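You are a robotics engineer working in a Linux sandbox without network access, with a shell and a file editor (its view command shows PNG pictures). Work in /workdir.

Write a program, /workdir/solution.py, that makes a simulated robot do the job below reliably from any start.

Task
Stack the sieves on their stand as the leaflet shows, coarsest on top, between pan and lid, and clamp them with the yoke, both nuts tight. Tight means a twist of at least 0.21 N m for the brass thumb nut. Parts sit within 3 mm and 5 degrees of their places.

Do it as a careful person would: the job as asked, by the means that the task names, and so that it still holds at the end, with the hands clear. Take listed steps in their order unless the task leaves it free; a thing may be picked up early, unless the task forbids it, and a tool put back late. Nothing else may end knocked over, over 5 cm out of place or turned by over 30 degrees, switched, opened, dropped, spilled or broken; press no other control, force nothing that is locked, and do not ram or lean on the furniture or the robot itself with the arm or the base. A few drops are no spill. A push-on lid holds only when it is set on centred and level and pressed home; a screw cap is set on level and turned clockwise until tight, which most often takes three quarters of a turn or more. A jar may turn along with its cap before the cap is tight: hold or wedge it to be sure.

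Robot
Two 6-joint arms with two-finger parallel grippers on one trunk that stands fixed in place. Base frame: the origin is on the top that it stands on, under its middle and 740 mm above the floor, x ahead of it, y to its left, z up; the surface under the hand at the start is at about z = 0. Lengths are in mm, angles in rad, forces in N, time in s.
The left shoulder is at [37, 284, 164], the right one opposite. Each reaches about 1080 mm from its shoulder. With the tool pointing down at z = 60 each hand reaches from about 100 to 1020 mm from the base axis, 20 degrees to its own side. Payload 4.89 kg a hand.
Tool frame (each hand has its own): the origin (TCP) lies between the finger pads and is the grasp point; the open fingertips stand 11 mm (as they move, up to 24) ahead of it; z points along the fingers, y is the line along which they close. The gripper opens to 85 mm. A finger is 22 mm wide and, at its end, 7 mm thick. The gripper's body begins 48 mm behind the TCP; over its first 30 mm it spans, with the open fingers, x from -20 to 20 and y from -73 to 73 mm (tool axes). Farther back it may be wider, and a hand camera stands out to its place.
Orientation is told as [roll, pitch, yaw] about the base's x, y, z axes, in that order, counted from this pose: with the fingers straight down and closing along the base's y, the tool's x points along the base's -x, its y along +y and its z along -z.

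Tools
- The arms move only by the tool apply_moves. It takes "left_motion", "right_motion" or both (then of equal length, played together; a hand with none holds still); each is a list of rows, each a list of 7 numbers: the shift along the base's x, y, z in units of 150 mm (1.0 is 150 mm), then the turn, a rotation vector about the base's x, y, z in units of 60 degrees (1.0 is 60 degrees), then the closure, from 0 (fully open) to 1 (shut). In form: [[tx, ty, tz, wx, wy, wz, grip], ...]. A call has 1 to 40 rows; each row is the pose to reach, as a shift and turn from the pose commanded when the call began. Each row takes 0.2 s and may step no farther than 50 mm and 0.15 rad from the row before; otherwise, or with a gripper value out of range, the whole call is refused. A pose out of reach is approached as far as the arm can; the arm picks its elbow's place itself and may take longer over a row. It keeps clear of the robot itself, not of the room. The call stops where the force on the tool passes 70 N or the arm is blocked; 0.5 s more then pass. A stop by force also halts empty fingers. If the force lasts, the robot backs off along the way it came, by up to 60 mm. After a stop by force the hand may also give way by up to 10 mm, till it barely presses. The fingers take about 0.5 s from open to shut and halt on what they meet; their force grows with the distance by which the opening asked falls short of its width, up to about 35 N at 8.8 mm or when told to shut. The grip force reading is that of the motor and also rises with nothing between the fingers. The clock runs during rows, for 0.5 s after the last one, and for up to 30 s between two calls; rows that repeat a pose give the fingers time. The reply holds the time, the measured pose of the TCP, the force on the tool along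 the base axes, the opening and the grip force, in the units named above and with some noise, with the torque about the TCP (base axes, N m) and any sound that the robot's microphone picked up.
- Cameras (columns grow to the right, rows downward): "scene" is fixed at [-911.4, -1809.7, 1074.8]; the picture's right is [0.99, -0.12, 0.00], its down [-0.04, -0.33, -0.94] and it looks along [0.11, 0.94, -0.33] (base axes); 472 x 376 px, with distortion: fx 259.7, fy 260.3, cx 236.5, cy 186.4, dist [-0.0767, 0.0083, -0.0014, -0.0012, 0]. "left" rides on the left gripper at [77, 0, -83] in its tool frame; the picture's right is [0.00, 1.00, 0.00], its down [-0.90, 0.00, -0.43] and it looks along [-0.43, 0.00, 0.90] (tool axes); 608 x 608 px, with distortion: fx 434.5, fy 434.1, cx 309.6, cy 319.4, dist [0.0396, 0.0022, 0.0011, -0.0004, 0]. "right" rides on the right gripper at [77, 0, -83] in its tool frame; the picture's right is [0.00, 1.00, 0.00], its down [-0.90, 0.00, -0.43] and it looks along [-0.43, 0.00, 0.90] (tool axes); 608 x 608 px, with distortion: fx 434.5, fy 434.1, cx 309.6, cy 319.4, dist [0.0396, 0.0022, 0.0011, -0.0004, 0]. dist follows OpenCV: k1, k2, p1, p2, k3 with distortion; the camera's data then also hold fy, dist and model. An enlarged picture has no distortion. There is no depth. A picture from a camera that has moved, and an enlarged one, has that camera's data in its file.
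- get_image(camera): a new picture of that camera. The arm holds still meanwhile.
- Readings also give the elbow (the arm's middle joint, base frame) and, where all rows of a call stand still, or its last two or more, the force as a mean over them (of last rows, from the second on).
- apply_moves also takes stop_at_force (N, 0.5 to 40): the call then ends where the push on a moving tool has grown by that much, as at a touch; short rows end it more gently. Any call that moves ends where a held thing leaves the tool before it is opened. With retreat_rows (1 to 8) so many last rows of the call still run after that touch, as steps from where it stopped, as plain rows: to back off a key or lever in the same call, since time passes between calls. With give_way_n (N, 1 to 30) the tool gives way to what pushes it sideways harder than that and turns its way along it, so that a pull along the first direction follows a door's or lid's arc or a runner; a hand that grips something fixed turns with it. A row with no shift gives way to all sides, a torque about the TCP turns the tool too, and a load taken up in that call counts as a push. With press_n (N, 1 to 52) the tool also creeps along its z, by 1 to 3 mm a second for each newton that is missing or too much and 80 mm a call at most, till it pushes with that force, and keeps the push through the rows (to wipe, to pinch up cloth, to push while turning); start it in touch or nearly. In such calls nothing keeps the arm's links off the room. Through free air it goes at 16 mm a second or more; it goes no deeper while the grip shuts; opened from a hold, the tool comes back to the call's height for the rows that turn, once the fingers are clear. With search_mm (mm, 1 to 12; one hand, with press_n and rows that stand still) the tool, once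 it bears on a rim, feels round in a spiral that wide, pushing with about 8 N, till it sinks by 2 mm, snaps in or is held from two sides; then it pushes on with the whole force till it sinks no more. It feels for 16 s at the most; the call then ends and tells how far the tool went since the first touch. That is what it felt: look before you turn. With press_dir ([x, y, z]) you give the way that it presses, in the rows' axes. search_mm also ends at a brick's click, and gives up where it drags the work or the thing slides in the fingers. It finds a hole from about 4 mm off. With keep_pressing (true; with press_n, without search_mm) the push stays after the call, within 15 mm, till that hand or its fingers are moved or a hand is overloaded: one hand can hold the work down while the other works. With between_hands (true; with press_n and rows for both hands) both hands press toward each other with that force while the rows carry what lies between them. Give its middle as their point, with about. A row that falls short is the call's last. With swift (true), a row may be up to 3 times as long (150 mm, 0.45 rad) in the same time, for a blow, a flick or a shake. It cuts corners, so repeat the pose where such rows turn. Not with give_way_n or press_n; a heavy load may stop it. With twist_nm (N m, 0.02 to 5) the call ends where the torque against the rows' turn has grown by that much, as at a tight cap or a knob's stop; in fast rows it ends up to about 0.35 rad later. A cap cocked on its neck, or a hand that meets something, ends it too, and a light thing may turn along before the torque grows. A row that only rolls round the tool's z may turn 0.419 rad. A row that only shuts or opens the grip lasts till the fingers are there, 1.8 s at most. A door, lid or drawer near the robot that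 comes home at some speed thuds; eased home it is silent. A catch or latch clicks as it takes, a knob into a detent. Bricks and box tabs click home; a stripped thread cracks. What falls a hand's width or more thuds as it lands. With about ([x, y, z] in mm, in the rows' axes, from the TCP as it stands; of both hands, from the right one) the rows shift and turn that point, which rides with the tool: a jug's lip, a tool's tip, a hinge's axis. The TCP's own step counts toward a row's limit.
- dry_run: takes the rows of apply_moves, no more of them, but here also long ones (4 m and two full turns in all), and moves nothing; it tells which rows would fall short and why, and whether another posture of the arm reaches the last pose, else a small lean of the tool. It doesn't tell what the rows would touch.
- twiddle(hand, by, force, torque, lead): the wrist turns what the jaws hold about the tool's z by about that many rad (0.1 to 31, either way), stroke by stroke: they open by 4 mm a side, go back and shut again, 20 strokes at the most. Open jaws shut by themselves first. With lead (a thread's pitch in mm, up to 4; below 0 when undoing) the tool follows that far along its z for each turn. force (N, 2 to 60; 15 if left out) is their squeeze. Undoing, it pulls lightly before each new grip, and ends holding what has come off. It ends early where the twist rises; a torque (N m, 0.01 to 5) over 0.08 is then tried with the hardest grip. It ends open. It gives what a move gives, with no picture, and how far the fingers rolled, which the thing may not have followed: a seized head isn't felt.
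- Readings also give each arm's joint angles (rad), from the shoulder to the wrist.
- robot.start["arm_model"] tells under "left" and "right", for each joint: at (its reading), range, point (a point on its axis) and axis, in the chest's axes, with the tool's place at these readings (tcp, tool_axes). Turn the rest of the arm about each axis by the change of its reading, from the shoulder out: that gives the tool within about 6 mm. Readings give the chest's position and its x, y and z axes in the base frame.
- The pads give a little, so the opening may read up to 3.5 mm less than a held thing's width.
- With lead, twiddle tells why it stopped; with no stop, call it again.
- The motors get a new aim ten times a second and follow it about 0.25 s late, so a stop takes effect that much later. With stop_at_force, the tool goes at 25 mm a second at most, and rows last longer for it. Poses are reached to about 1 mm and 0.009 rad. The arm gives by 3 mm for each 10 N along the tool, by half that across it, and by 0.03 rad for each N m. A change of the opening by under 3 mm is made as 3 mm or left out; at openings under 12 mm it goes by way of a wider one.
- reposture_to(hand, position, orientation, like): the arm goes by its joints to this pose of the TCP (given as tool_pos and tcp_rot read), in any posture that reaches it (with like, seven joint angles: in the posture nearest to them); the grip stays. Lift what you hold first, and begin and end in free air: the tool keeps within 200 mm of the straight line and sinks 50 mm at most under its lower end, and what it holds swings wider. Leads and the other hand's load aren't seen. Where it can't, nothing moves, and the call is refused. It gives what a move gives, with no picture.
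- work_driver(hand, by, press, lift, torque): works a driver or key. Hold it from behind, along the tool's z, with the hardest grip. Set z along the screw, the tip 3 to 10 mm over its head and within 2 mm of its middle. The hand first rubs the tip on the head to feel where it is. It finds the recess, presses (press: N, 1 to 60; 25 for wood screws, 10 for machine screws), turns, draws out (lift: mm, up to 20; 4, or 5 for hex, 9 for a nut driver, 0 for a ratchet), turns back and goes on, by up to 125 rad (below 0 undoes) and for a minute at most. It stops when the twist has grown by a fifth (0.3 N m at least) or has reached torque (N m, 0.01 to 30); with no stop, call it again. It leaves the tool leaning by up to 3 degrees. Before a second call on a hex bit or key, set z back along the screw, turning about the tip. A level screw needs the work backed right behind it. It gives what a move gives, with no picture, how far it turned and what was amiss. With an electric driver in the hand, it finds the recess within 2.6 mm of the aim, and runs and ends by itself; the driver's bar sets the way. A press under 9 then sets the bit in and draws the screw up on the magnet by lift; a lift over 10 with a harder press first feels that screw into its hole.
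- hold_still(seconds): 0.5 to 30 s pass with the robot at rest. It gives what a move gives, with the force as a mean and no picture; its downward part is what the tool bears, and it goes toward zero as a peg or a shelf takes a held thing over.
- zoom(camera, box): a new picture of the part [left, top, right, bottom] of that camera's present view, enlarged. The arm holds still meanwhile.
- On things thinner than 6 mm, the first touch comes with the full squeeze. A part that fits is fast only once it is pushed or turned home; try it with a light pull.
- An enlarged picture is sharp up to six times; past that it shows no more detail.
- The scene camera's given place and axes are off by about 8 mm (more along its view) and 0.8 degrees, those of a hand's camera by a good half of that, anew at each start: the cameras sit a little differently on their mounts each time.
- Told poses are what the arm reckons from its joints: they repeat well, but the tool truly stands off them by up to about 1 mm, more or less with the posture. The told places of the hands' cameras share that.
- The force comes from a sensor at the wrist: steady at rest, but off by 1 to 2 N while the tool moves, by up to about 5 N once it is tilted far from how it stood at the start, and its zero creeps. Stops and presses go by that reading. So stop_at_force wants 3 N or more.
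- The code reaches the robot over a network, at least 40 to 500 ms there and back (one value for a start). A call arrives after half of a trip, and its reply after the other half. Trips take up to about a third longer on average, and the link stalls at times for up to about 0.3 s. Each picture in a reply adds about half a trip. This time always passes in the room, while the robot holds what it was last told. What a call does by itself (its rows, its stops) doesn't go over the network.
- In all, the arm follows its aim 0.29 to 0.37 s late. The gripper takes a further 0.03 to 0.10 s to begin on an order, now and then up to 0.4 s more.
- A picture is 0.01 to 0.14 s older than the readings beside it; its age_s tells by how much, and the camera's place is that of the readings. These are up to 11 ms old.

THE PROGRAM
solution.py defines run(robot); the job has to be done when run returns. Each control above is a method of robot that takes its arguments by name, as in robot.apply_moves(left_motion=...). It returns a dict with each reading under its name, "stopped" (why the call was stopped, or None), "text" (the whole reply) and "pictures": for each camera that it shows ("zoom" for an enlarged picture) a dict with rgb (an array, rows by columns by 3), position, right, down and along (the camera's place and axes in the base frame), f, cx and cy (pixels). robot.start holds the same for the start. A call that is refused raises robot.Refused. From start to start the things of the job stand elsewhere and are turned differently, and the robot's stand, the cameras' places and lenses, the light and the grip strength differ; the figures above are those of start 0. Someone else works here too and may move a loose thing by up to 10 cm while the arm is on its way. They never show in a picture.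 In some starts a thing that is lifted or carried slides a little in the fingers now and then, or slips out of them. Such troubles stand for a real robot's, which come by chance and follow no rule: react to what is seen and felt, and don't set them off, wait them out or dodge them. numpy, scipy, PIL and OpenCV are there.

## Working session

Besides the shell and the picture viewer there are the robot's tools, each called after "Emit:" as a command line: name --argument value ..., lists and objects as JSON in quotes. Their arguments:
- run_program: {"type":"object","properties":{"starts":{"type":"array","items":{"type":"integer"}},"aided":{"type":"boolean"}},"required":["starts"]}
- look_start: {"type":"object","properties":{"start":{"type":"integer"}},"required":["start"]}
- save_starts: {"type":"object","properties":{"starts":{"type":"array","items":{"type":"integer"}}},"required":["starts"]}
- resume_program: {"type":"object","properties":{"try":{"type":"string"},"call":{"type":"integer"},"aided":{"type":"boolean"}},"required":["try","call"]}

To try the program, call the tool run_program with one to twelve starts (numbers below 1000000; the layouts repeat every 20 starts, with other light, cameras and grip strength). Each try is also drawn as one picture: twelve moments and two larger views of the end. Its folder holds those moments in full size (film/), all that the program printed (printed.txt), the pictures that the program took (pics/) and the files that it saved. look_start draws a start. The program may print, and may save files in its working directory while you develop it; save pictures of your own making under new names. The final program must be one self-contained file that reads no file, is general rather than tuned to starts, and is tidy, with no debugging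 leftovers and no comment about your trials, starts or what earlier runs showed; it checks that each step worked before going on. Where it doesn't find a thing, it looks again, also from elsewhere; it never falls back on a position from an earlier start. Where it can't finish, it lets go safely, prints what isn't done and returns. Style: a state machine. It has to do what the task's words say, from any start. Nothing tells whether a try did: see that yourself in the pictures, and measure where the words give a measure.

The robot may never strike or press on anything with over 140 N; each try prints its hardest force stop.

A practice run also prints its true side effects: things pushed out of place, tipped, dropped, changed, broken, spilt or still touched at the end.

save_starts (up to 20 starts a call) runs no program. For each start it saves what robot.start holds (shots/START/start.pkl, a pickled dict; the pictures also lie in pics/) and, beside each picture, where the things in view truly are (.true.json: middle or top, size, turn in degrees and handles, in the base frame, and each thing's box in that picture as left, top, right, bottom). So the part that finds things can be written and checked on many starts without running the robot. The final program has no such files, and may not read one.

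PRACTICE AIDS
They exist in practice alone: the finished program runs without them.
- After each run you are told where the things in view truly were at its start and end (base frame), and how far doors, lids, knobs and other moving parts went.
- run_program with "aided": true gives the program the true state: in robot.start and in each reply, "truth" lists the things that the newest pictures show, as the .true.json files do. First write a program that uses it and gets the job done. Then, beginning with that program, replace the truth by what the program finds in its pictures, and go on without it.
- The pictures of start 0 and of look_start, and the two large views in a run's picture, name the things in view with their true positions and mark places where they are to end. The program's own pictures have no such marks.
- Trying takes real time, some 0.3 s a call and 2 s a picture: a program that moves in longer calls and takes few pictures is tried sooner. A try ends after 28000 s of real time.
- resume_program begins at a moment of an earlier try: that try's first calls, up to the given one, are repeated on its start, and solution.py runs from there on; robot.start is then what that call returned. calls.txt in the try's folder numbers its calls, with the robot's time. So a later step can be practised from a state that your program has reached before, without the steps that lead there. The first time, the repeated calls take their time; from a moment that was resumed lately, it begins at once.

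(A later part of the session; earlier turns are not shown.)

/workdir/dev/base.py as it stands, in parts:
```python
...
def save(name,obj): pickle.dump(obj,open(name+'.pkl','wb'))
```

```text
left go [312. 207. 170.] -> [312.4, 207.2, 170.1] [0.002, 0.003, -0.002] F [0.4, 0.4, -0.2] T [-0.06, 0.05, -0.01] w 85.3 0.1 None []
   pic 18 []
left go [183.8 307.5 170. ] -> [187.0, 304.6, 169.3] [-0.002, -0.003, 0.515] F [0.9, 0.4, 0.6] T [-0.05, 0.13, 0.0] w 85.3 0.1 None []
   pic 19 []
left go [183.8 307.5 380. ] -> [186.6, 304.9, 379.3] [-0.003, -0.003, 0.515] F [0.5, 0.2, -0.1] T [-0.02, 0.08, -0.01] w 85.3 0.0 None []
left go [400. 450. 380.] -> [403.1, 447.8, 379.7] [0.0, 0.0, -0.01] F [1.0, 0.4, 0.1] T [-0.03, 0.12, -0.01] w 85.3 0.0 None []

start 15: the program ran to its end; ended at 73 s after 49 calls; force stops 0; side effects: none; picture: runs/013_start15/film.png
truly, at the start (base frame, mm): sieve stand middle [315.0, -51.0, 112.0], turned -94.0 degrees; receiver pan middle [327.0, -247.0, 22.0], turned -90.0 degrees; blue sieve middle [437.0, 303.0, 22.0], turned -120.0 degrees; green sieve middle [461.0, -247.0, 22.0], turned -103.0 degrees; yellow sieve middle [297.0, 167.0, 22.0], turned -86.0 degrees; red sieve middle [437.0, 167.0, 22.0], turned -69.0 degrees; black sieve middle [297.0, 303.0, 22.0], turned -52.0 degrees; sieve lid middle [461.0, -383.0, 23.0], turned -90.0 degrees; clamp yoke middle [234.0, -315.0, 17.0], turned -90.0 degrees; sieve stack leaflet middle [651.0, -45.0, 133.0], turned -86.0 degrees; sieve clamp tray middle [365.0, -315.0, 6.0], turned -90.0 degrees; sieve tray middle [365.0, 235.0, 5.0], turned -90.0 degrees
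truly, at the end (base frame, mm): sieve stand middle [315.0, -51.0, 112.0], turned -94.0 degrees; receiver pan middle [327.0, -247.0, 22.0], turned -90.0 degrees; blue sieve middle [437.0, 303.0, 22.0], turned -120.0 degrees; green sieve middle [461.0, -247.0, 22.0], turned -103.0 degrees; yellow sieve middle [297.0, 167.0, 22.0], turned -86.0 degrees; red sieve middle [437.0, 167.0, 22.0], turned -69.0 degrees; black sieve middle [297.0, 303.0, 22.0], turned -52.0 degrees; sieve lid middle [461.0, -383.0, 23.0], turned -90.0 degrees; clamp yoke middle [234.0, -315.0, 17.0], turned -90.0 degrees; brass thumb nut middle [327.0, -357.0, 12.0], turned 90.0 degrees; brass thumb nut middle [327.0, -417.0, 12.0], turned 90.0 degrees; sieve clamp tray middle [365.0, -315.0, 6.0], turned -90.0 degrees; sieve tray middle [365.0, 235.0, 5.0], turned -90.0 degrees
truly, parts that move: card tray front wall turns from 90 (shut) to 0 (open) degrees: 0 at the start, 0 to 0 on the way, 0 at the end; card tray back wall turns from 90 (shut) to 0 (open) degrees: 0 at the start, 0 to 0 on the way, 0 at the end; card tray right front ear turns from 90 (shut) to 0 (open) degrees: 0 at the start, 0 to 0 on the way, 0 at the end; card tray right back ear turns from 90 (shut) to 0 (open) degrees: 0 at the start, 0 to 0 on the way, 0 at the end; card tray right outer wall turns from 90 (shut) to 0 (open) degrees: 0 at the start, 0 to 0 on the way, 0 at the end
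02, 0.002] F [0.0, 0.4, -0.1] T [-0.04, -0.01, -0.02] w 85.3 0.1 None []
   pic 7 []
right go [ 538. -383.  130.] -> [537.9, -383.3, 130.1] [0.0, 0.0, 0.0] F [-0.3, 0.1, -0.4] T [-0.05, -0.05, 0.0] w 85.3 0.0 None []
   pic 8 []
right go [ 311. -315.  130.] -> [310.5, -315.3, 130.2] [0.0, -0.002, 0.0] F [0.3, -0.2, -0.2] T [0.01, 0.03, 0.0] w 85.3 0.1 None []
   pic 9 []
right go [ 404. -357.  130.] -> [403.8, -357.1, 130.1] [0.0, 0.0, 0.0] F [0.1, 0.0, -0.1] T [-0.01, -0.01, 0.01] w 85.3 0.0 None []
   pic 10 []
right go [ 404. -417.  130.] -> [403.5, -417.0, 129.9] [0.0, -0.002, 0.0] F [0.2, 0.4, 0.0] T [-0.06, 0.05, -0.01] w 85.3 0.0 None []
   pic 11 []
right go [ 404. -417.  380.] -> [403.0, -416.7, 380.0] [-0.002, -0.003, 0.0] F [0.3, -0.3, -0.1] T [0.0, 0.03, -0.01] w 85.3 0.1 None []
right go [ 400. -450.  380.] -> [399.2, -449.8, 379.8] [0.002, -0.002, 0.0] F [0.2, 0.0, -0.3] T [-0.02, 0.03, 0.0] w 85.3 0.1 None []
left go [314.7 -56.  265. ] -> [314.0, -55.6, 264.4] [-0.004, 0.004, -1.642] F [0.1, 0.9, 0.0] T [-0.13, 0.02, 0.0] w 85.3 0.0 None []
   pic 12 []
left go [396.8  15.5 265. ] -> [397.0, 15.5, 265.1] [0.002, 0.005, -0.07] F [-0.2, 0.0, -0.2] T [-0.01, -0.01, 0.0] w 85.3 0.1 None []
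   pic 13 []
left go [ 386.8 -128.2  330. ] -> [386.4, -128.6, 329.5] [-0.002, 0.0, -0.072] F [0.1, 0.5, -0.1] T [-0.06, 0.02, 0.0] w 85.3 0.1 None []
   pic 14 []
left go [315.3 -46.  265. ] -> [315.8, -45.7, 265.3] [0.0, 0.002, 1.497] F [0.1, 0.2, -0.2] T [-0.02, 0.01, -0.01] w 85.3 0.1 None []
   pic 15 []
left go [350. 149. 330.] -> [349.9, 149.5, 330.5] [-0.005, 0.0, 0.0] F [-0.1, -0.1, -0.6] T [0.02, -0.02, -0.01] w 85.3 0.1 None []
left go [364. 303. 170.] -> [363.8, 302.7, 169.9] [-0.002, 0.0, 0.0] F [0.2, 0.1, 0.1] T [-0.02, 0.02, 0.0] w 85.3 0.1 None []
   pic 16 []
left go [224. 167. 170.] -> [223.6, 166.8, 170.1] [0.0, 0.0, 0.0] F [0.5, 0.8, 0.1] T [-0.1, 0.07, -0.01] w 85.3 0.1 None []
   pic 17 []
left go [364. 167. 170.] -> [364.3, 166.9, 170.2] [0.0, 0.002, 0.0] F [-0.2, 0.5, -0.4] T [-0.1, -0.03, -0.01] w 85.3 0.0 None []
   pic 18 []
left go [233.8 266.5 170. ] -> [234.1, 266.0, 170.0] [-0.002, 0.0, 0.524] F [0.4, 0.2, -0.5] T [-0.02, 0.06, 0.0] w 85.3 0.0 None []
   pic 19 []
left go [233.8 266.5 380. ] -> [233.7, 266.3, 380.0] [-0.002, -0.002, 0.522] F [0.6, 0.7, -0.4] T [-0.11, 0.1, -0.01] w 85.3 0.1 None []
left go [400. 450. 380.] -> [399.8, 450.4, 380.0] [-0.004, 0.0, 0.004] F [-0.1, 0.3, -0.5] T [-0.04, -0.01, 0.0] w 85.3 0.0 None []

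start 19: the program ran to its end; ended at 64 s after 49 calls; force stops 0; side effects: none; picture: runs/013_start19/film.png
truly, at the start (base frame, mm): sieve stand middle [305.0, -40.0, 112.0], turned -90.0 degrees; receiver pan middle [322.0, -238.0, 22.0], turned -88.0 degrees; blue sieve middle [446.0, 323.0, 22.0], turned -88.0 degrees; green sieve middle [456.0, -233.0, 22.0], turned -101.0 degrees; red sieve middle [439.0, 179.0, 22.0], turned -69.0 degrees; black sieve middle [300.0, 316.0, 22.0], turned -52.0 degrees; sieve lid middle [461.0, -369.0, 23.0], turned -88.0 degrees; clamp yoke middle [231.0, -310.0, 17.0], turned -88.0 degrees; sieve stack leaflet middle [648.0, -21.0, 133.0], turned -88.0 degrees; sieve clamp tray middle [362.0, -305.0, 6.0], turned -88.0 degrees; sieve tray middle [368.0, 248.0, 5.0], turned -90.0 degrees
truly, at the end (base frame, mm): sieve stand middle [305.0, -40.0, 112.0], turned -90.0 degrees; receiver pan middle [322.0, -238.0, 22.0], turned -88.0 degrees; blue sieve middle [446.0, 323.0, 22.0], turned -88.0 degrees; green sieve middle [456.0, -233.0, 22.0], turned -101.0 degrees; yellow sieve middle [299.0, 180.0, 22.0], turned -86.0 degrees; red sieve middle [439.0, 179.0, 22.0], turned -69.0 degrees; black sieve middle [300.0, 316.0, 22.0], turned -52.0 degrees; sieve lid middle [461.0, -369.0, 23.0], turned -88.0 degrees; clamp yoke middle [231.0, -310.0, 17.0], turned -88.0 degrees; brass thumb nut middle [326.0, -348.0, 12.0], turned 92.0 degrees; brass thumb nut middle [328.0, -408.0, 12.0], turned 92.0 degrees; sieve clamp tray middle [362.0, -305.0, 6.0], turned -88.0 degrees; sieve tray middle [368.0, 248.0, 5.0], turned -90.0 degrees
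truly, parts that move: card tray right inner wall turns from 90 (shut) to 0 (open) degrees: 0 at the start, 0 to 0 on the way, 0 at the end
0.6, 0.4, -0.1] T [-0.05, 0.08, -0.02] w 85.2 0.1 None []
   pic 7 []
right go [ 538. -369.  130.] -> [538.1, -369.1, 129.8] [0.0, 0.0, -0.003] F [-0.1, -0.2, -0.1] T [0.03, -0.01, 0.0] w 85.2 0.2 None []
   pic 8 []
right go [ 308. -310.  130.] -> [307.9, -310.4, 129.7] [-0.002, -0.002, -0.003] F [-0.2, -0.1, 0.3] T [0.02, -0.03, -0.01] w 85.2 0.2 None []
   pic 9 []
right go [ 403. -348.  130.] -> [403.0, -347.9, 130.2] [0.0, 0.0, -0.003] F [0.8, 0.5, 0.1] T [-0.06, 0.13, 0.0] w 85.2 0.0 None []
   pic 10 []
right go [ 405. -408.  130.] -> [405.2, -408.0, 129.8] [0.0, 0.0, -0.003] F [0.4, -0.2, 0.5] T [0.02, 0.07, 0.0] w 85.2 0.0 None []
   pic 11 []
right go [ 405. -408.  380.] -> [405.0, -407.5, 379.6] [-0.002, -0.004, -0.004] F [0.1, 0.1, 0.4] T [-0.01, 0.02, -0.03] w 85.2 0.0 None []
right go [ 400. -450.  380.] -> [399.4, -450.2, 379.7] [0.002, -0.002, -0.003] F [0.3, -0.1, 0.3] T [0.01, 0.05, -0.01] w 85.2 0.1 None []
left go [305. -45. 265.] -> [304.5, -45.1, 264.9] [-0.002, 0.0, -1.572] F [-0.4, 0.5, 0.0] T [-0.08, -0.03, 0.03] w 85.2 0.0 None []
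   pic 12 []
left go [382.  32. 265.] -> [381.7, 31.6, 264.4] [0.0, 0.004, -0.002] F [0.0, -0.3, -0.1] T [0.03, 0.0, -0.01] w 85.2 0.0 None []
   pic 13 []
left go [ 382. -112.  330.] -> [382.3, -111.9, 330.0] [0.0, 0.004, -0.004] F [0.0, 0.0, 0.0] T [-0.01, 0.02, 0.03] w 85.2 0.1 None []
   pic 14 []
left go [305. -35. 265.] -> [304.9, -34.3, 265.0] [-0.002, 0.002, 1.574] F [0.1, -0.2, 0.0] T [0.04, 0.01, 0.03] w 85.2 0.1 None []
   pic 15 []
left go [350. 160. 330.] -> [349.9, 159.8, 329.8] [-0.004, 0.0, -0.004] F [-0.3, -0.3, -0.5] T [0.05, -0.06, 0.02] w 85.2 0.0 None []
left go [373. 323. 170.] -> [372.7, 323.2, 169.8] [-0.002, 0.002, -0.002] F [0.2, 0.5, 0.2] T [-0.06, 0.02, 0.02] w 85.2 0.1 None []
   pic 16 []
left go [226. 180. 170.] -> [225.7, 180.5, 169.7] [0.002, 0.0, 0.0] F [0.3, 0.1, 0.0] T [-0.02, 0.06, 0.01] w 85.2 0.2 None []
   pic 17 []
left go [366. 179. 170.] -> [365.7, 179.1, 169.8] [0.0, 0.002, -0.001] F [0.3, 0.0, 0.1] T [-0.02, 0.05, 0.01] w 85.2 0.0 None []
   pic 18 []
left go [236.8 279.5 170. ] -> [236.9, 279.5, 169.8] [-0.002, 0.002, 0.523] F [0.5, -0.2, -0.3] T [0.03, 0.09, 0.01] w 85.2 0.1 None []
   pic 19 []
left go [236.8 279.5 380. ] -> [236.5, 279.5, 380.2] [-0.002, 0.0, 0.523] F [0.0, 0.2, -0.3] T [-0.03, 0.01, -0.01] w 85.2 0.0 None []
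left go [400. 450. 380.] -> [400.1, 450.3, 379.4] [-0.003, 0.002, 0.0] F [-0.5, 0.1, 0.1] T [-0.03, -0.06, 0.03] w 85.2 0.0 None []
```

```bash
cd /workdir && ls -la . dev runs | head -100 && cat dev/v0.py && cat dev/base.py && cat dev/h.py
```

```text
.:
total 36
drwxr-xr-x  7 agent agent 4096 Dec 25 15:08 .
drwxr-xr-x 22 root  root  4096 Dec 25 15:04 ..
drwxr-xr-x  2 agent agent 4096 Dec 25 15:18 dev
drwxr-xr-x  2 agent agent 4096 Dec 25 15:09 pics
drwxr-xr-x 23 agent agent 4096 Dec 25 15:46 runs
drwxr-xr-x 22 agent agent 4096 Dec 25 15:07 shots
-rw-r--r--  1 agent agent 4414 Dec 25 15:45 solution.py
drwxr-xr-x  3 agent agent 4096 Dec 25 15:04 start0

dev:
total 36
drwxr-xr-x 2 agent agent 4096 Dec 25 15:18 .
drwxr-xr-x 7 agent agent 4096 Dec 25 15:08 ..
-rw-r--r-- 1 agent agent 1452 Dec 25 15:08 base.py
-rw-r--r-- 1 agent agent  176 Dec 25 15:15 e0r.npy
-rw-r--r-- 1 agent agent 2115 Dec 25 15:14 geo.py
-rw-r--r-- 1 agent agent 1433 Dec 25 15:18 h.py
-rw-r--r-- 1 agent agent  500 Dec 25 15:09 mont.py
-rw-r--r-- 1 agent agent 1175 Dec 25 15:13 sift.py
-rw-r--r-- 1 agent agent 2718 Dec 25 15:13 v0.py

runs:
total 92
drwxr-xr-x 23 agent agent 4096 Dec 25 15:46 .
drwxr-xr-x  7 agent agent 4096 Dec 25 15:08 ..
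drwxr-xr-x  3 agent agent 4096 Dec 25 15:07 002_start4
drwxr-xr-x  4 agent agent 4096 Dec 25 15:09 003_start0
drwxr-xr-x  4 agent agent 4096 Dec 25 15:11 004_start0
drwxr-xr-x  4 agent agent 4096 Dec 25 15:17 005_start0
drwxr-xr-x  4 agent agent 4096 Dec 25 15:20 006_start0
drwxr-xr-x  3 agent agent 4096 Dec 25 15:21 007_start0
drwxr-xr-x  3 agent agent 4096 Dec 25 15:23 008_start0
drwxr-xr-x  4 agent agent 4096 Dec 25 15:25 009_start0
drwxr-xr-x  4 agent agent 4096 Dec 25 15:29 010_start0
drwxr-xr-x  4 agent agent 4096 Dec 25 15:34 011_start0
drwxr-xr-x  4 agent agent 4096 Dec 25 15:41 012_start0
drwxr-xr-x  4 agent agent 4096 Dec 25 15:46 013_start11
drwxr-xr-x  4 agent agent 4096 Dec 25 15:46 013_start13
drwxr-xr-x  4 agent agent 4096 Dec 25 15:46 013_start15
drwxr-xr-x  4 agent agent 4096 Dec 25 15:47 013_start19
drwxr-xr-x  4 agent agent 4096 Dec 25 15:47 013_start3
drwxr-xr-x  4 agent agent 4096 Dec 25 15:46 013_start5
drwxr-xr-x  4 agent agent 4096 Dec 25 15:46 013_start6
drwxr-xr-x  4 agent agent 4096 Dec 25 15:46 013_start7
drwxr-xr-x  4 agent agent 4096 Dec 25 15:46 013_start8
drwxr-xr-x  4 agent agent 4096 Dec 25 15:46 013_start9
import numpy as np, cv2, pickle
from scipy.spatial.transform import Rotation as Rot
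from scipy.optimize import least_squares
from scipy.ndimage import map_coordinates, gaussian_filter1d
class View:
    def __init__(s,pic):
        s.rgb=pic['rgb']; s.img=cv2.GaussianBlur(pic['rgb'].astype(np.float32),(0,0),0.7)
        R=np.array([pic['right'],pic['down'],pic['along']],float).T
        U,_,Vt=np.linalg.svd(R); s.R0=U@Vt; s.p0=np.array(pic['position'],float)
        s.f=pic['f']; s.fy=pic.get('fy',pic['f']); s.cx=pic['cx']; s.cy=pic['cy']; s.d=np.array(pic.get('dist',[0]*5),float)
        s.set(np.zeros(6))
    def set(s,e):
        s.R=s.R0@Rot.from_rotvec(e[3:6]).as_matrix(); s.p=s.p0+s.R0@e[:3]
        s.k=1+(e[6] if len(e)>6 else 0)
    def proj(s,P):
        c=(np.asarray(P,float)-s.p)@s.R; x=c[...,0]/c[...,2]; y=c[...,1]/c[...,2]; r=x*x+y*y
        k1,k2,p1,p2,k3=s.d; a=1+r*(k1+r*(k2+r*k3))
        return np.stack([s.k*s.f*(x*a+2*p1*x*y+p2*(r+2*x*x))+s.cx, s.k*s.fy*(y*a+p1*(r+2*y*y)+2*p2*x*y)+s.cy],-1)
    def ray(s,uv):
        K=np.array([[s.f*s.k,0,s.cx],[0,s.fy*s.k,s.cy],[0,0,1]])
        n=cv2.undistortPoints(np.asarray(uv,float).reshape(-1,1,2),K,s.d).reshape(-1,2)
        return np.c_[n,np.ones(len(n))]@s.R.T
    def back(s,uv,z):
        r=s.ray(uv); return s.p+r*((z-s.p[2])/r[:,2])[:,None]
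    def samp(s,uv):
        sh=uv.shape[:-1]; u=uv.reshape(-1,2).astype(np.float32)
        return np.stack([map_coordinates(s.img[...,c],[u[:,1],u[:,0]],order=1,cval=np.nan) for c in range(3)],-1).reshape(*sh,3)
    def rect(s,c,z,half,res):
        g=np.arange(-half,half,res); X,Y=np.meshgrid(-g,-g,indexing='ij')
        uv=s.proj(np.stack([c[0]+X,c[1]+Y,np.full_like(X,z)],-1)).astype(np.float32)
        return cv2.remap(s.rgb,uv[...,0],uv[...,1],cv2.INTER_CUBIC)
def finger_mask(v):
    return None
def edges(v,P,T,search,minmag=2.0):
    """P pts, T tangents -> idx, uv, normals"""
    uv=v.proj(P); t=v.proj(P+T*0.5)-uv; t/=np.linalg.norm(t,axis=1)[:,None]; n=np.stack([t[:,1],-t[:,0]],1)
    s=np.arange(-search-1,search+1.01,0.25)
    prof=sum(v.samp(uv[:,None]+n[:,None]*s[None,:,None]+t[:,None]*o) for o in(-1,0,1))/3
    g=np.linalg.norm(np.gradient(prof,0.25,axis=1),axis=2); g=gaussian_filter1d(g,1.5,axis=1)
    ok=np.isfinite(g).all(1); g=np.nan_to_num(g)
    pk=(g[:,1:-1]>=g[:,:-2])&(g[:,1:-1]>g[:,2:])
    sc=np.where(pk,g[:,1:-1]*np.exp(-0.5*(s[1:-1]/search)**2),0); j=sc.argmax(1)+1; i=np.arange(len(P))
    a,b,c=g[i,j-1],g[i,j],g[i,j+1]; off=s[j]+0.25*0.5*(a-c)/np.minimum(a-2*b+c,-1e-9)
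    ok&=(sc.max(1)>minmag)
    return ok,uv+n*off[:,None],n
def circ(c,r,a): return np.stack([c[0]+r*np.cos(a),c[1]+r*np.sin(a),c[2]+0*a],1),np.stack([-np.sin(a),np.cos(a),0*a],1)
import numpy as np, cv2, pickle
from scipy.spatial.transform import Rotation as Rot
R0 = np.diag([-1.0, 1.0, -1.0])
def rpy(r,p,y): return Rot.from_euler('xyz',[r,p,y]).as_matrix() @ R0
class Arm:
    def __init__(s, robot, hand):
        s.r=robot; s.h=hand
        s.p=np.array(robot.start[hand+'_tool_pos'],float); s.R=rpy(*robot.start[hand+'_tcp_rot'])
        s.g=1-robot.start[hand+'_width']/85.; s.g=min(1,max(0,s.g))
    def rows(s,p,R,g,step=45,hold=0):
        d=np.array(p,float)-s.p; w=Rot.from_matrix(R@s.R.T).as_rotvec()
        n=int(max(1,np.ceil(np.linalg.norm(d)/step),np.ceil(np.linalg.norm(w)/0.14)))
        rows=[list(d*(i/n)/150)+list(w*(i/n)/np.radians(60))+[g] for i in range(1,n+1)]
        return rows+[rows[-1]]*hold
    def go(s,p=None,R=None,g=None,step=45,hold=0,**kw):
        p=s.p if p is None else np.array(p,float); R=s.R if R is None else R; g=s.g if g is None else g
        rep=s.r.apply_moves(**{s.h+'_motion':[[float(x) for x in r] for r in s.rows(p,R,g,step,hold)]},**kw)
        s.p=p; s.R=R; s.g=g
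        if rep['stopped']:
            s.p=np.array(rep[s.h+'_tool_pos'],float); s.R=rpy(*rep[s.h+'_tcp_rot'])
        print(s.h,'go',np.round(p,1),'->',rep[s.h+'_tool_pos'],rep[s.h+'_tcp_rot'],'F',rep[s.h+'_force'],'T',rep[s.h+'_torque'],'w',rep[s.h+'_width'],rep[s.h+'_finger_force'],rep['stopped'],list(rep.get('pictures',{})))
        return rep
def save(name,obj): pickle.dump(obj,open(name+'.pkl','wb'))
D=np.radians
class H:
    def __init__(s,robot):
        s.robot=robot; s.L=Arm(robot,'left'); s.R=Arm(robot,'right'); s.data=[]; s.last={'left':robot.start,'right':robot.start}; s.watch=()
    def pic(s,A,box=None):
        robot=s.robot
        rep=robot.get_image(camera=A.h) if box is None else robot.zoom(camera=A.h,box=box)
        p=rep['pictures'][A.h if box is None else 'zoom']
        s.data.append(dict(hand=A.h,pic=p,pos=s.last[A.h][A.h+'_tool_pos'],rot=s.last[A.h][A.h+'_tcp_rot'],w=s.last[A.h][A.h+'_width'],truth=rep.get('truth')))
        print('   pic',len(s.data)-1,[(t['name'],t['centre'],t['yaw'],t['tilt'],t['foot_top_z']) for t in rep.get('truth',[]) if t['name'] in s.watch and t['centre'][2]>45])
        return rep
    def note(s,A,rep):
        s.last[A.h]=rep
        t=[l for l in rep['text'].split('\n') if not l.startswith(('left','right','chest','clock','stopped in row'))]
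        if t: print('   TEXT',t)
        return rep
    def go(s,A,*a,**k): return s.note(A,A.go(*a,**k))
    def sync(s,A,rep):
        A.p=np.array(rep[A.h+'_tool_pos'],float); A.R=rpy(*rep[A.h+'_tcp_rot']); A.g=min(1,max(0,1-rep[A.h+'_width']/85))
        print(A.h,'t',rep['clock'],rep[A.h+'_tool_pos'],rep[A.h+'_tcp_rot'],'F',rep[A.h+'_force'],'T',rep[A.h+'_torque'],'w',rep[A.h+'_width'],rep[A.h+'_finger_force'],rep['stopped'],[k for k in rep if not k.startswith(('left','right','chest'))])
        return s.note(A,rep)
```

```bash
cd /workdir && cat solution.py && cat dev/geo.py && cat dev/mont.py
```

```text
import numpy as np, cv2, pickle
from scipy.spatial.transform import Rotation as Rot
R0 = np.diag([-1.0, 1.0, -1.0])
def rpy(r,p,y): return Rot.from_euler('xyz',[r,p,y]).as_matrix() @ R0
class Arm:
    def __init__(s, robot, hand):
        s.r=robot; s.h=hand
        s.p=np.array(robot.start[hand+'_tool_pos'],float); s.R=rpy(*robot.start[hand+'_tcp_rot'])
        s.g=1-robot.start[hand+'_width']/85.; s.g=min(1,max(0,s.g))
    def rows(s,p,R,g,step=45,hold=0):
        d=np.array(p,float)-s.p; w=Rot.from_matrix(R@s.R.T).as_rotvec()
        n=int(max(1,np.ceil(np.linalg.norm(d)/step),np.ceil(np.linalg.norm(w)/0.14)))
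        rows=[list(d*(i/n)/150)+list(w*(i/n)/np.radians(60))+[g] for i in range(1,n+1)]
        return rows+[rows[-1]]*hold
    def go(s,p=None,R=None,g=None,step=45,hold=0,**kw):
        p=s.p if p is None else np.array(p,float); R=s.R if R is None else R; g=s.g if g is None else g
        rep=s.r.apply_moves(**{s.h+'_motion':[[float(x) for x in r] for r in s.rows(p,R,g,step,hold)]},**kw)
        s.p=p; s.R=R; s.g=g
        if rep['stopped']:
            s.p=np.array(rep[s.h+'_tool_pos'],float); s.R=rpy(*rep[s.h+'_tcp_rot'])
        print(s.h,'go',np.round(p,1),'->',rep[s.h+'_tool_pos'],rep[s.h+'_tcp_rot'],'F',rep[s.h+'_force'],'T',rep[s.h+'_torque'],'w',rep[s.h+'_width'],rep[s.h+'_finger_force'],rep['stopped'],list(rep.get('pictures',{})))
        return rep
def save(name,obj): pickle.dump(obj,open(name+'.pkl','wb'))
D=np.radians
class H:
    def __init__(s,robot):
        s.robot=robot; s.L=Arm(robot,'left'); s.R=Arm(robot,'right'); s.data=[]; s.last={'left':robot.start,'right':robot.start}; s.watch=()
    def pic(s,A,box=None):
        robot=s.robot
        rep=robot.get_image(camera=A.h) if box is None else robot.zoom(camera=A.h,box=box)
        p=rep['pictures'][A.h if box is None else 'zoom']
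        s.data.append(dict(hand=A.h,pic=p,pos=s.last[A.h][A.h+'_tool_pos'],rot=s.last[A.h][A.h+'_tcp_rot'],w=s.last[A.h][A.h+'_width'],truth=rep.get('truth')))
        print('   pic',len(s.data)-1,[(t['name'],t['centre'],t['yaw'],t['tilt'],t['foot_top_z']) for t in rep.get('truth',[]) if t['name'] in s.watch and t['centre'][2]>45])
        return rep
    def note(s,A,rep):
        s.last[A.h]=rep
        t=[l for l in rep['text'].split('\n') if not l.startswith(('left','right','chest','clock','stopped in row'))]
        if t: print('   TEXT',t)
        return rep
    def go(s,A,*a,**k): return s.note(A,A.go(*a,**k))
    def sync(s,A,rep):
        A.p=np.array(rep[A.h+'_tool_pos'],float); A.R=rpy(*rep[A.h+'_tcp_rot']); A.g=min(1,max(0,1-rep[A.h+'_width']/85))
        print(A.h,'t',rep['clock'],rep[A.h+'_tool_pos'],rep[A.h+'_tcp_rot'],'F',rep[A.h+'_force'],'T',rep[A.h+'_torque'],'w',rep[A.h+'_width'],rep[A.h+'_finger_force'],rep['stopped'],[k for k in rep if not k.startswith(('left','right','chest'))])
        return s.note(A,rep)
def run(robot):
    h=H(robot); L,R,go=h.L,h.R,h.go,
    T={}
    def pic(A,tag,box=None):
        rep=h.pic(A,box); h.data[-1]['tag']=tag
        for t in rep['truth']:
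            T[t['name']+(str(t['centre']) if 'nut' in t['name'] else '')]=t
    def above(A,p,yaw,z,off=0):
        d=np.array([np.cos(D(yaw)),np.sin(D(yaw))]); q=np.array(p[:2])+d*(77-off)
        go(A,[q[0],q[1],z],rpy(0,0,D(yaw)),hold=1)
    go(L,[L.p[0],L.p[1],420]); go(R,[R.p[0],R.p[1],420])
    go(L,[290,230,420],hold=1); go(R,[290,-230,420],hold=1); pic(L,'survey'); pic(R,'survey')
    s=T['sieve stand']; a=s['yaw']+90; u=np.array([-np.sin(D(a)),np.cos(D(a))]); c=np.array(s['centre'][:2])
    go(L,[400,480,380])
    for A,sg in ((R,1),(L,-1)):
        above(A,c-sg*72*u,a+sg*90,265); pic(A,'cal')
        above(A,c-sg*72*u,a,265); pic(A,'cal')
        above(A,c+sg*72*u,a,330); pic(A,'cal')
        above(A,c+sg*72*u,a-sg*90,265); pic(A,'cal')
        go(A,[350,c[1]-sg*200,330],rpy(0,0,0))
        for n,t in list(T.items()):
            if (t['centre'][1]-c[1])*sg>0 or 'tray' in n or 'stand' in n or 'leaflet' in n: continue
            if n.endswith('sieve'):
                above(A,t['centre'],0 if t['centre'][0]>350 else -sg*-30*(1 if abs(t['centre'][1]-c[1])>260 else 0)*-1,170,150); pic(A,'label '+n)
            elif any(k in n for k in('pan','lid','yoke','nut')):
                above(A,t['centre'],0,130); pic(A,'near '+n)
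        go(A,[A.p[0],A.p[1],380]); go(A,[400,-sg*450,380],rpy(0,0,0))
    save('data',dict(data=h.data,T=T))
import sys; sys.path.insert(0,'dev')
from v0 import *
data=[d for d in pickle.load(open('runs/004_start0/data.pkl','rb')) if d['hand']=='right']
V=[View(d['pic']) for d in data]
e=np.array([-5.1,-0.9+3.9*-0.43,0.5+3.9*0.9,.0069,-.0042,-.0036])
for v in V: v.set(e)
# name: centre xyz, r, side ('all','far','near')
C={'n1h':[326.4,-356.8,20,4.2,'all'],'n2h':[322.4,-407.8,20,4.2,'all'],'n1':[326.4,-356.8,20,13.7,'far'],'n2':[322.4,-407.8,20,13.7,'far'],
 'yc':[233.5,-315,23,10,'all'],'y1':[233.5,-315+72,23,5,'all'],'y2':[233.5,-315-72,23,5,'all'],
 'ringo':[304,-40,28,57,'all'],'ringi':[304,-40,28,51,'all'],
 'pano':[326.5,-247,39,53,'far'],'pani':[326.5,-247,39,50.5,'near'],'gro':[460.5,-247,39,53,'far'],'gri':[460.5,-247,39,50.5,'near'],
 'lid':[460.5,-383,12,53,'far'],'knob':[460.5,-383,41,8,'far']}
names=list(C); x=np.r_[e,np.array([C[n][:4] for n in names],float).ravel()]
a=np.linspace(0,2*np.pi,90,endpoint=False)
def fm(uv): return (uv[:,1]<385)|((abs(uv[:,0]-325)<140))
for it,search in enumerate([6,4,2.5,2,1.5]):
    obs=[]
    for i,v in enumerate(V[:15]):
        v.set(x[:6])
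        for k,n in enumerate(names):
            q=x[6+4*k:10+4*k]; P,T=circ(q,q[3],a)
            if np.linalg.norm(q[:3]-v.p)>430 or ((q[:3]-v.p)@v.R)[2]<50: continue
            ok,uv,nn=edges(v,P,T,search); ok&=fm(uv)
            out=((P-v.p)[:,0]*np.cos(a)+(P-v.p)[:,1]*np.sin(a))/(v.p[2]-q[2])
            if C[n][4]=='far': ok&=out>0.03
            if C[n][4]=='near': ok&=out<-0.1
            if ok.sum()>10: obs.append((i,k,a[ok],uv[ok],nn[ok]))
    def res(x,split=False):
        for v in V: v.set(x[:6])
        r=[((V[i].proj(circ(x[6+4*k:9+4*k],x[9+4*k],aa)[0])-uv)*nn).sum(1) for i,k,aa,uv,nn in obs]
        if split: return r
        return np.concatenate(r+[[(x[8]-20)*10,(x[12]-20)*10]])
    r=least_squares(res,x,x_scale='jac',loss='cauchy',f_scale=.4); x=r.x
print(np.round(x[:6],4)); rs=res(x,True)
for k,n in enumerate(names):
    rr=np.concatenate([q for q,o in zip(rs,obs) if o[1]==k]); print(n,np.round(x[6+4*k:10+4*k],2),len(rr),np.round(np.median(abs(rr)),2))
np.save('dev/e0r.npy',x[:6])
import sys
from PIL import Image, ImageDraw
out=sys.argv[1]; cols=int(sys.argv[2]); rot=int(sys.argv[3]); fs=sys.argv[4:]
S=608
W=Image.new('RGB',(S*cols,S*((len(fs)+cols-1)//cols)))
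for i,f in enumerate(fs):
    im=Image.open(f).convert('RGB')
    if im.size!=(S,S):
        k=S/max(im.size); im=im.resize((int(im.width*k),int(im.height*k)),Image.LANCZOS)
    if rot: im=im.rotate(180)
    ImageDraw.Draw(im).text((4,4),f[-30:],fill=(255,255,0))
    W.paste(im,((i%cols)*S,(i//cols)*S))
W.save(out)
```

```bash
cd /workdir && cat > dev/show.py <<'E'
import sys,pickle,numpy as np
from PIL import Image, ImageDraw
# show.py out cols size run:tagprefix ...
out=sys.argv[1]; cols=int(sys.argv[2]); S=int(sys.argv[3]); ims=[]
for a in sys.argv[4:]:
    run,tag=a.split(':'); d=pickle.load(open(f'runs/{run}/data.pkl','rb')); d=d['data'] if isinstance(d,dict) else d
    for i,q in enumerate(d):
        if (tag[0].isdigit() and str(i) in tag.split(',')) or q.get('tag','').startswith(tag):
            im=Image.fromarray(q['pic']['rgb']).resize((S,S),Image.LANCZOS); ImageDraw.Draw(im).text((4,4),f"{run} {i} {q.get('tag','')}",fill=(255,255,0)); ims.append(im)
W=Image.new('RGB',(S*cols,S*((len(ims)+cols-1)//cols)))
for i,im in enumerate(ims): W.paste(im,((i%cols)*S,(i//cols)*S))
W.save(out); print(len(ims))
E
python3 dev/show.py pics/a.png 5 400 013_start{3,5,6,7,8,9,11,13,15,19}:survey
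```

```text
20
```

View /workdir/pics/a.png

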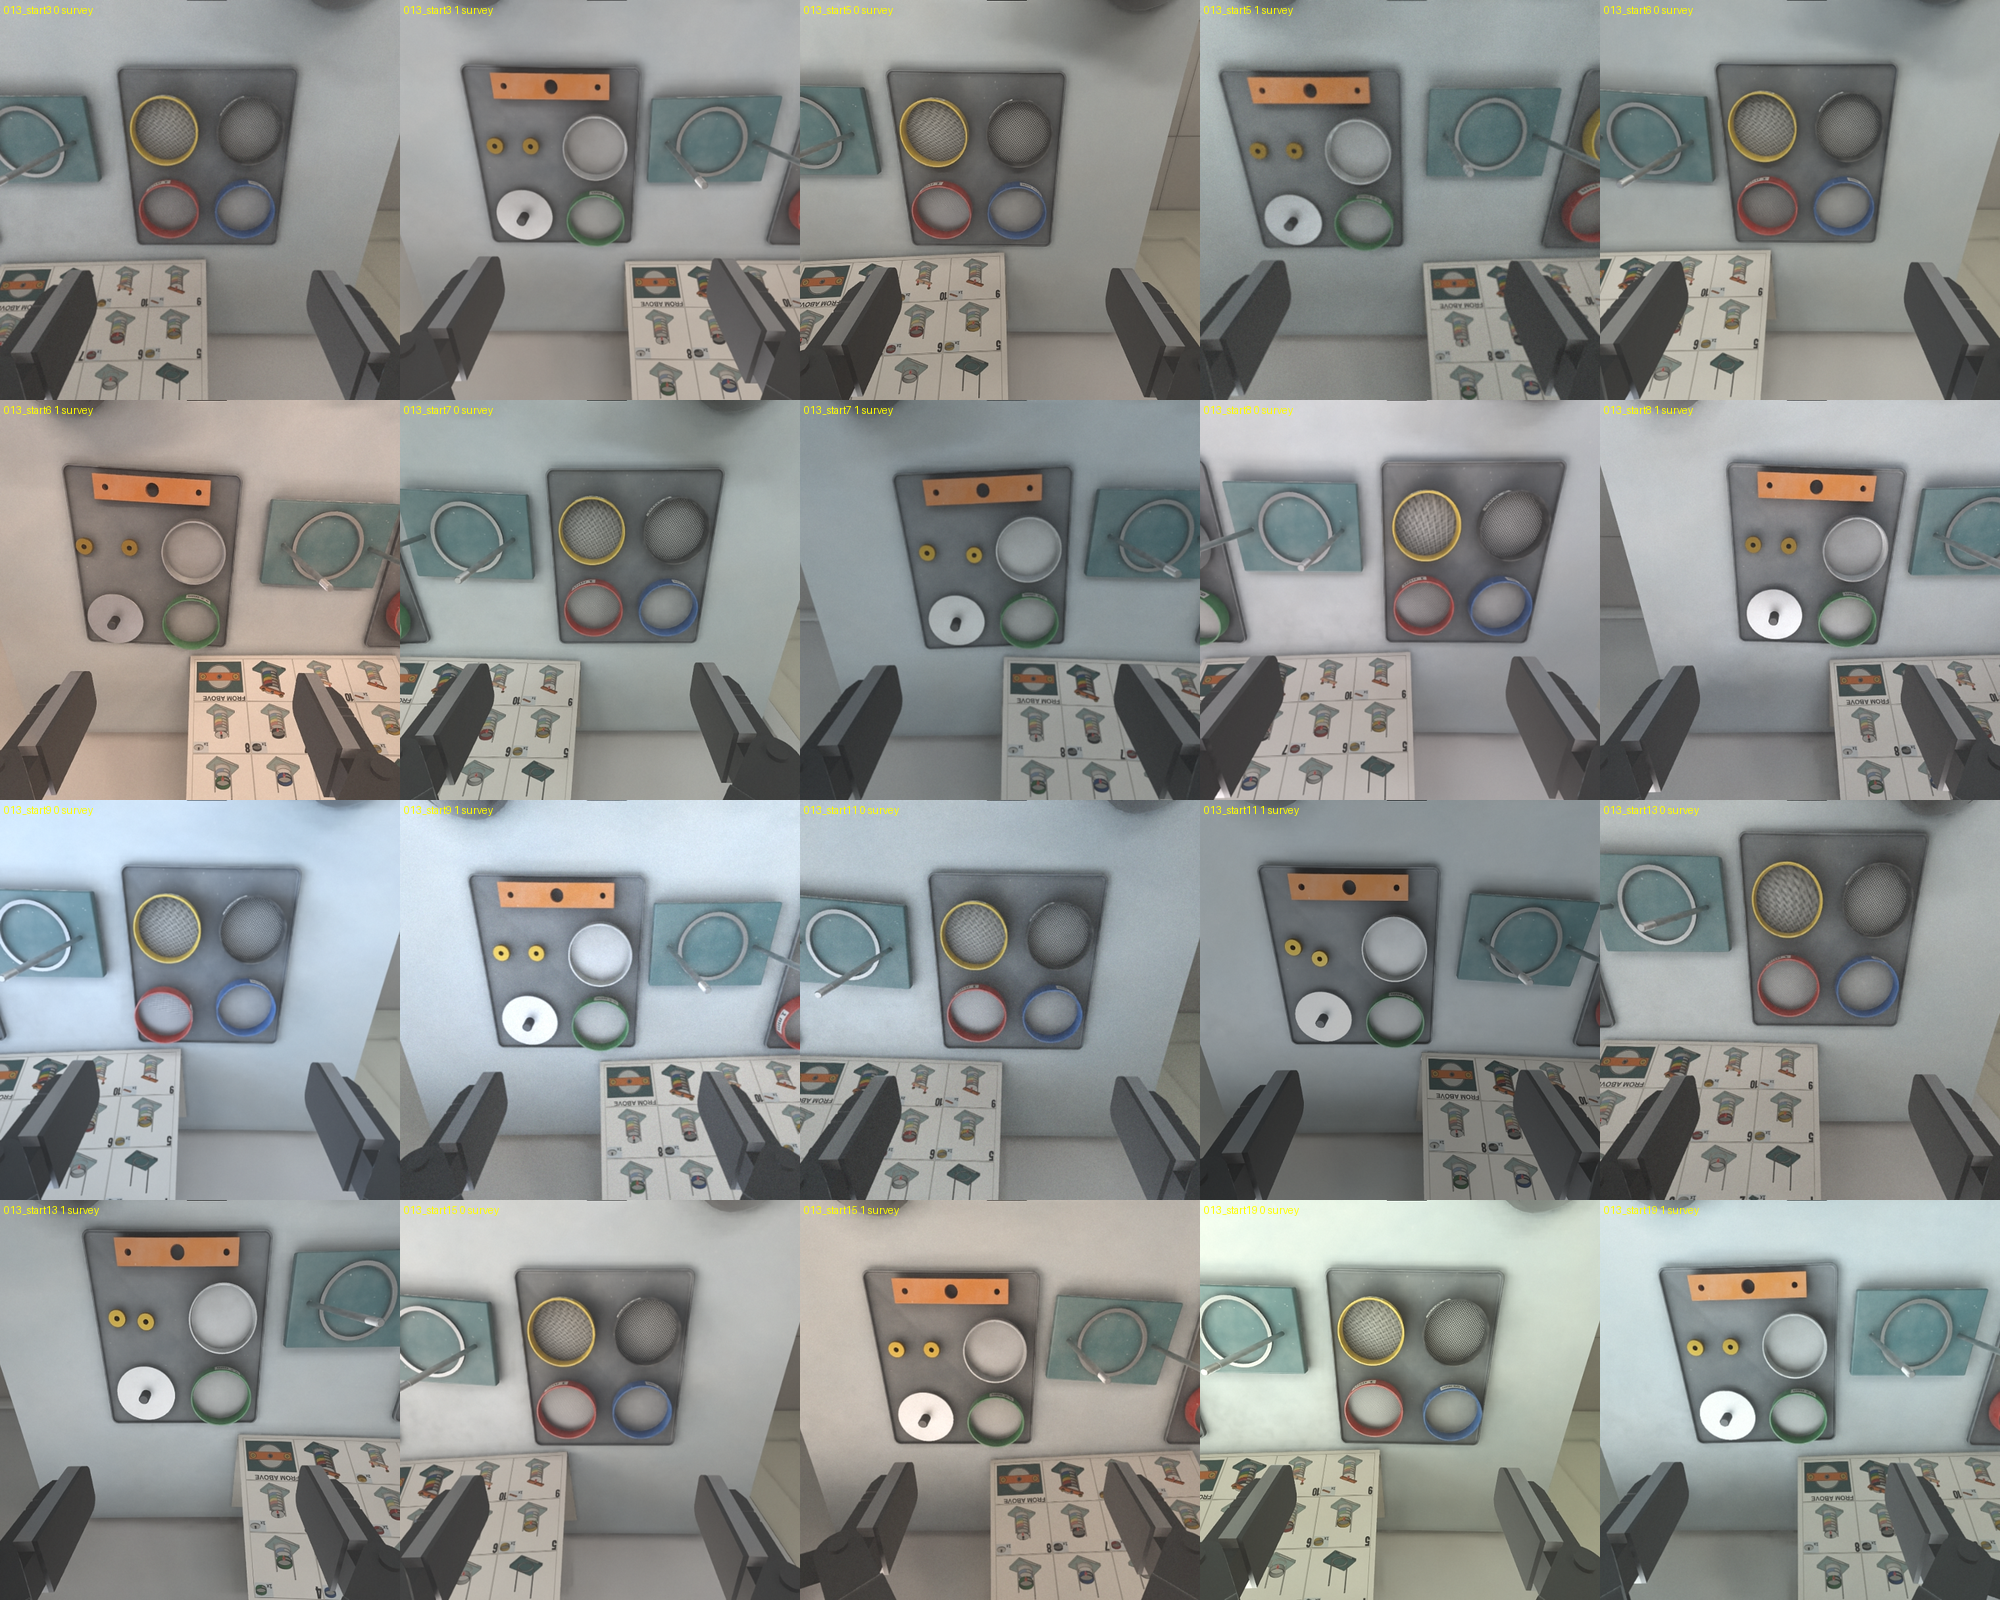

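```bash
cd /workdir && python3 dev/show.py pics/a.png 4 500 013_start{6,9}:cal; python3 dev/show.py pics/b.png 5 400 013_start{6,7,9}:label;  python3 dev/show.py pics/c.png 5 400 013_start{6,7,11}:near
```

```text
16
15
15
```

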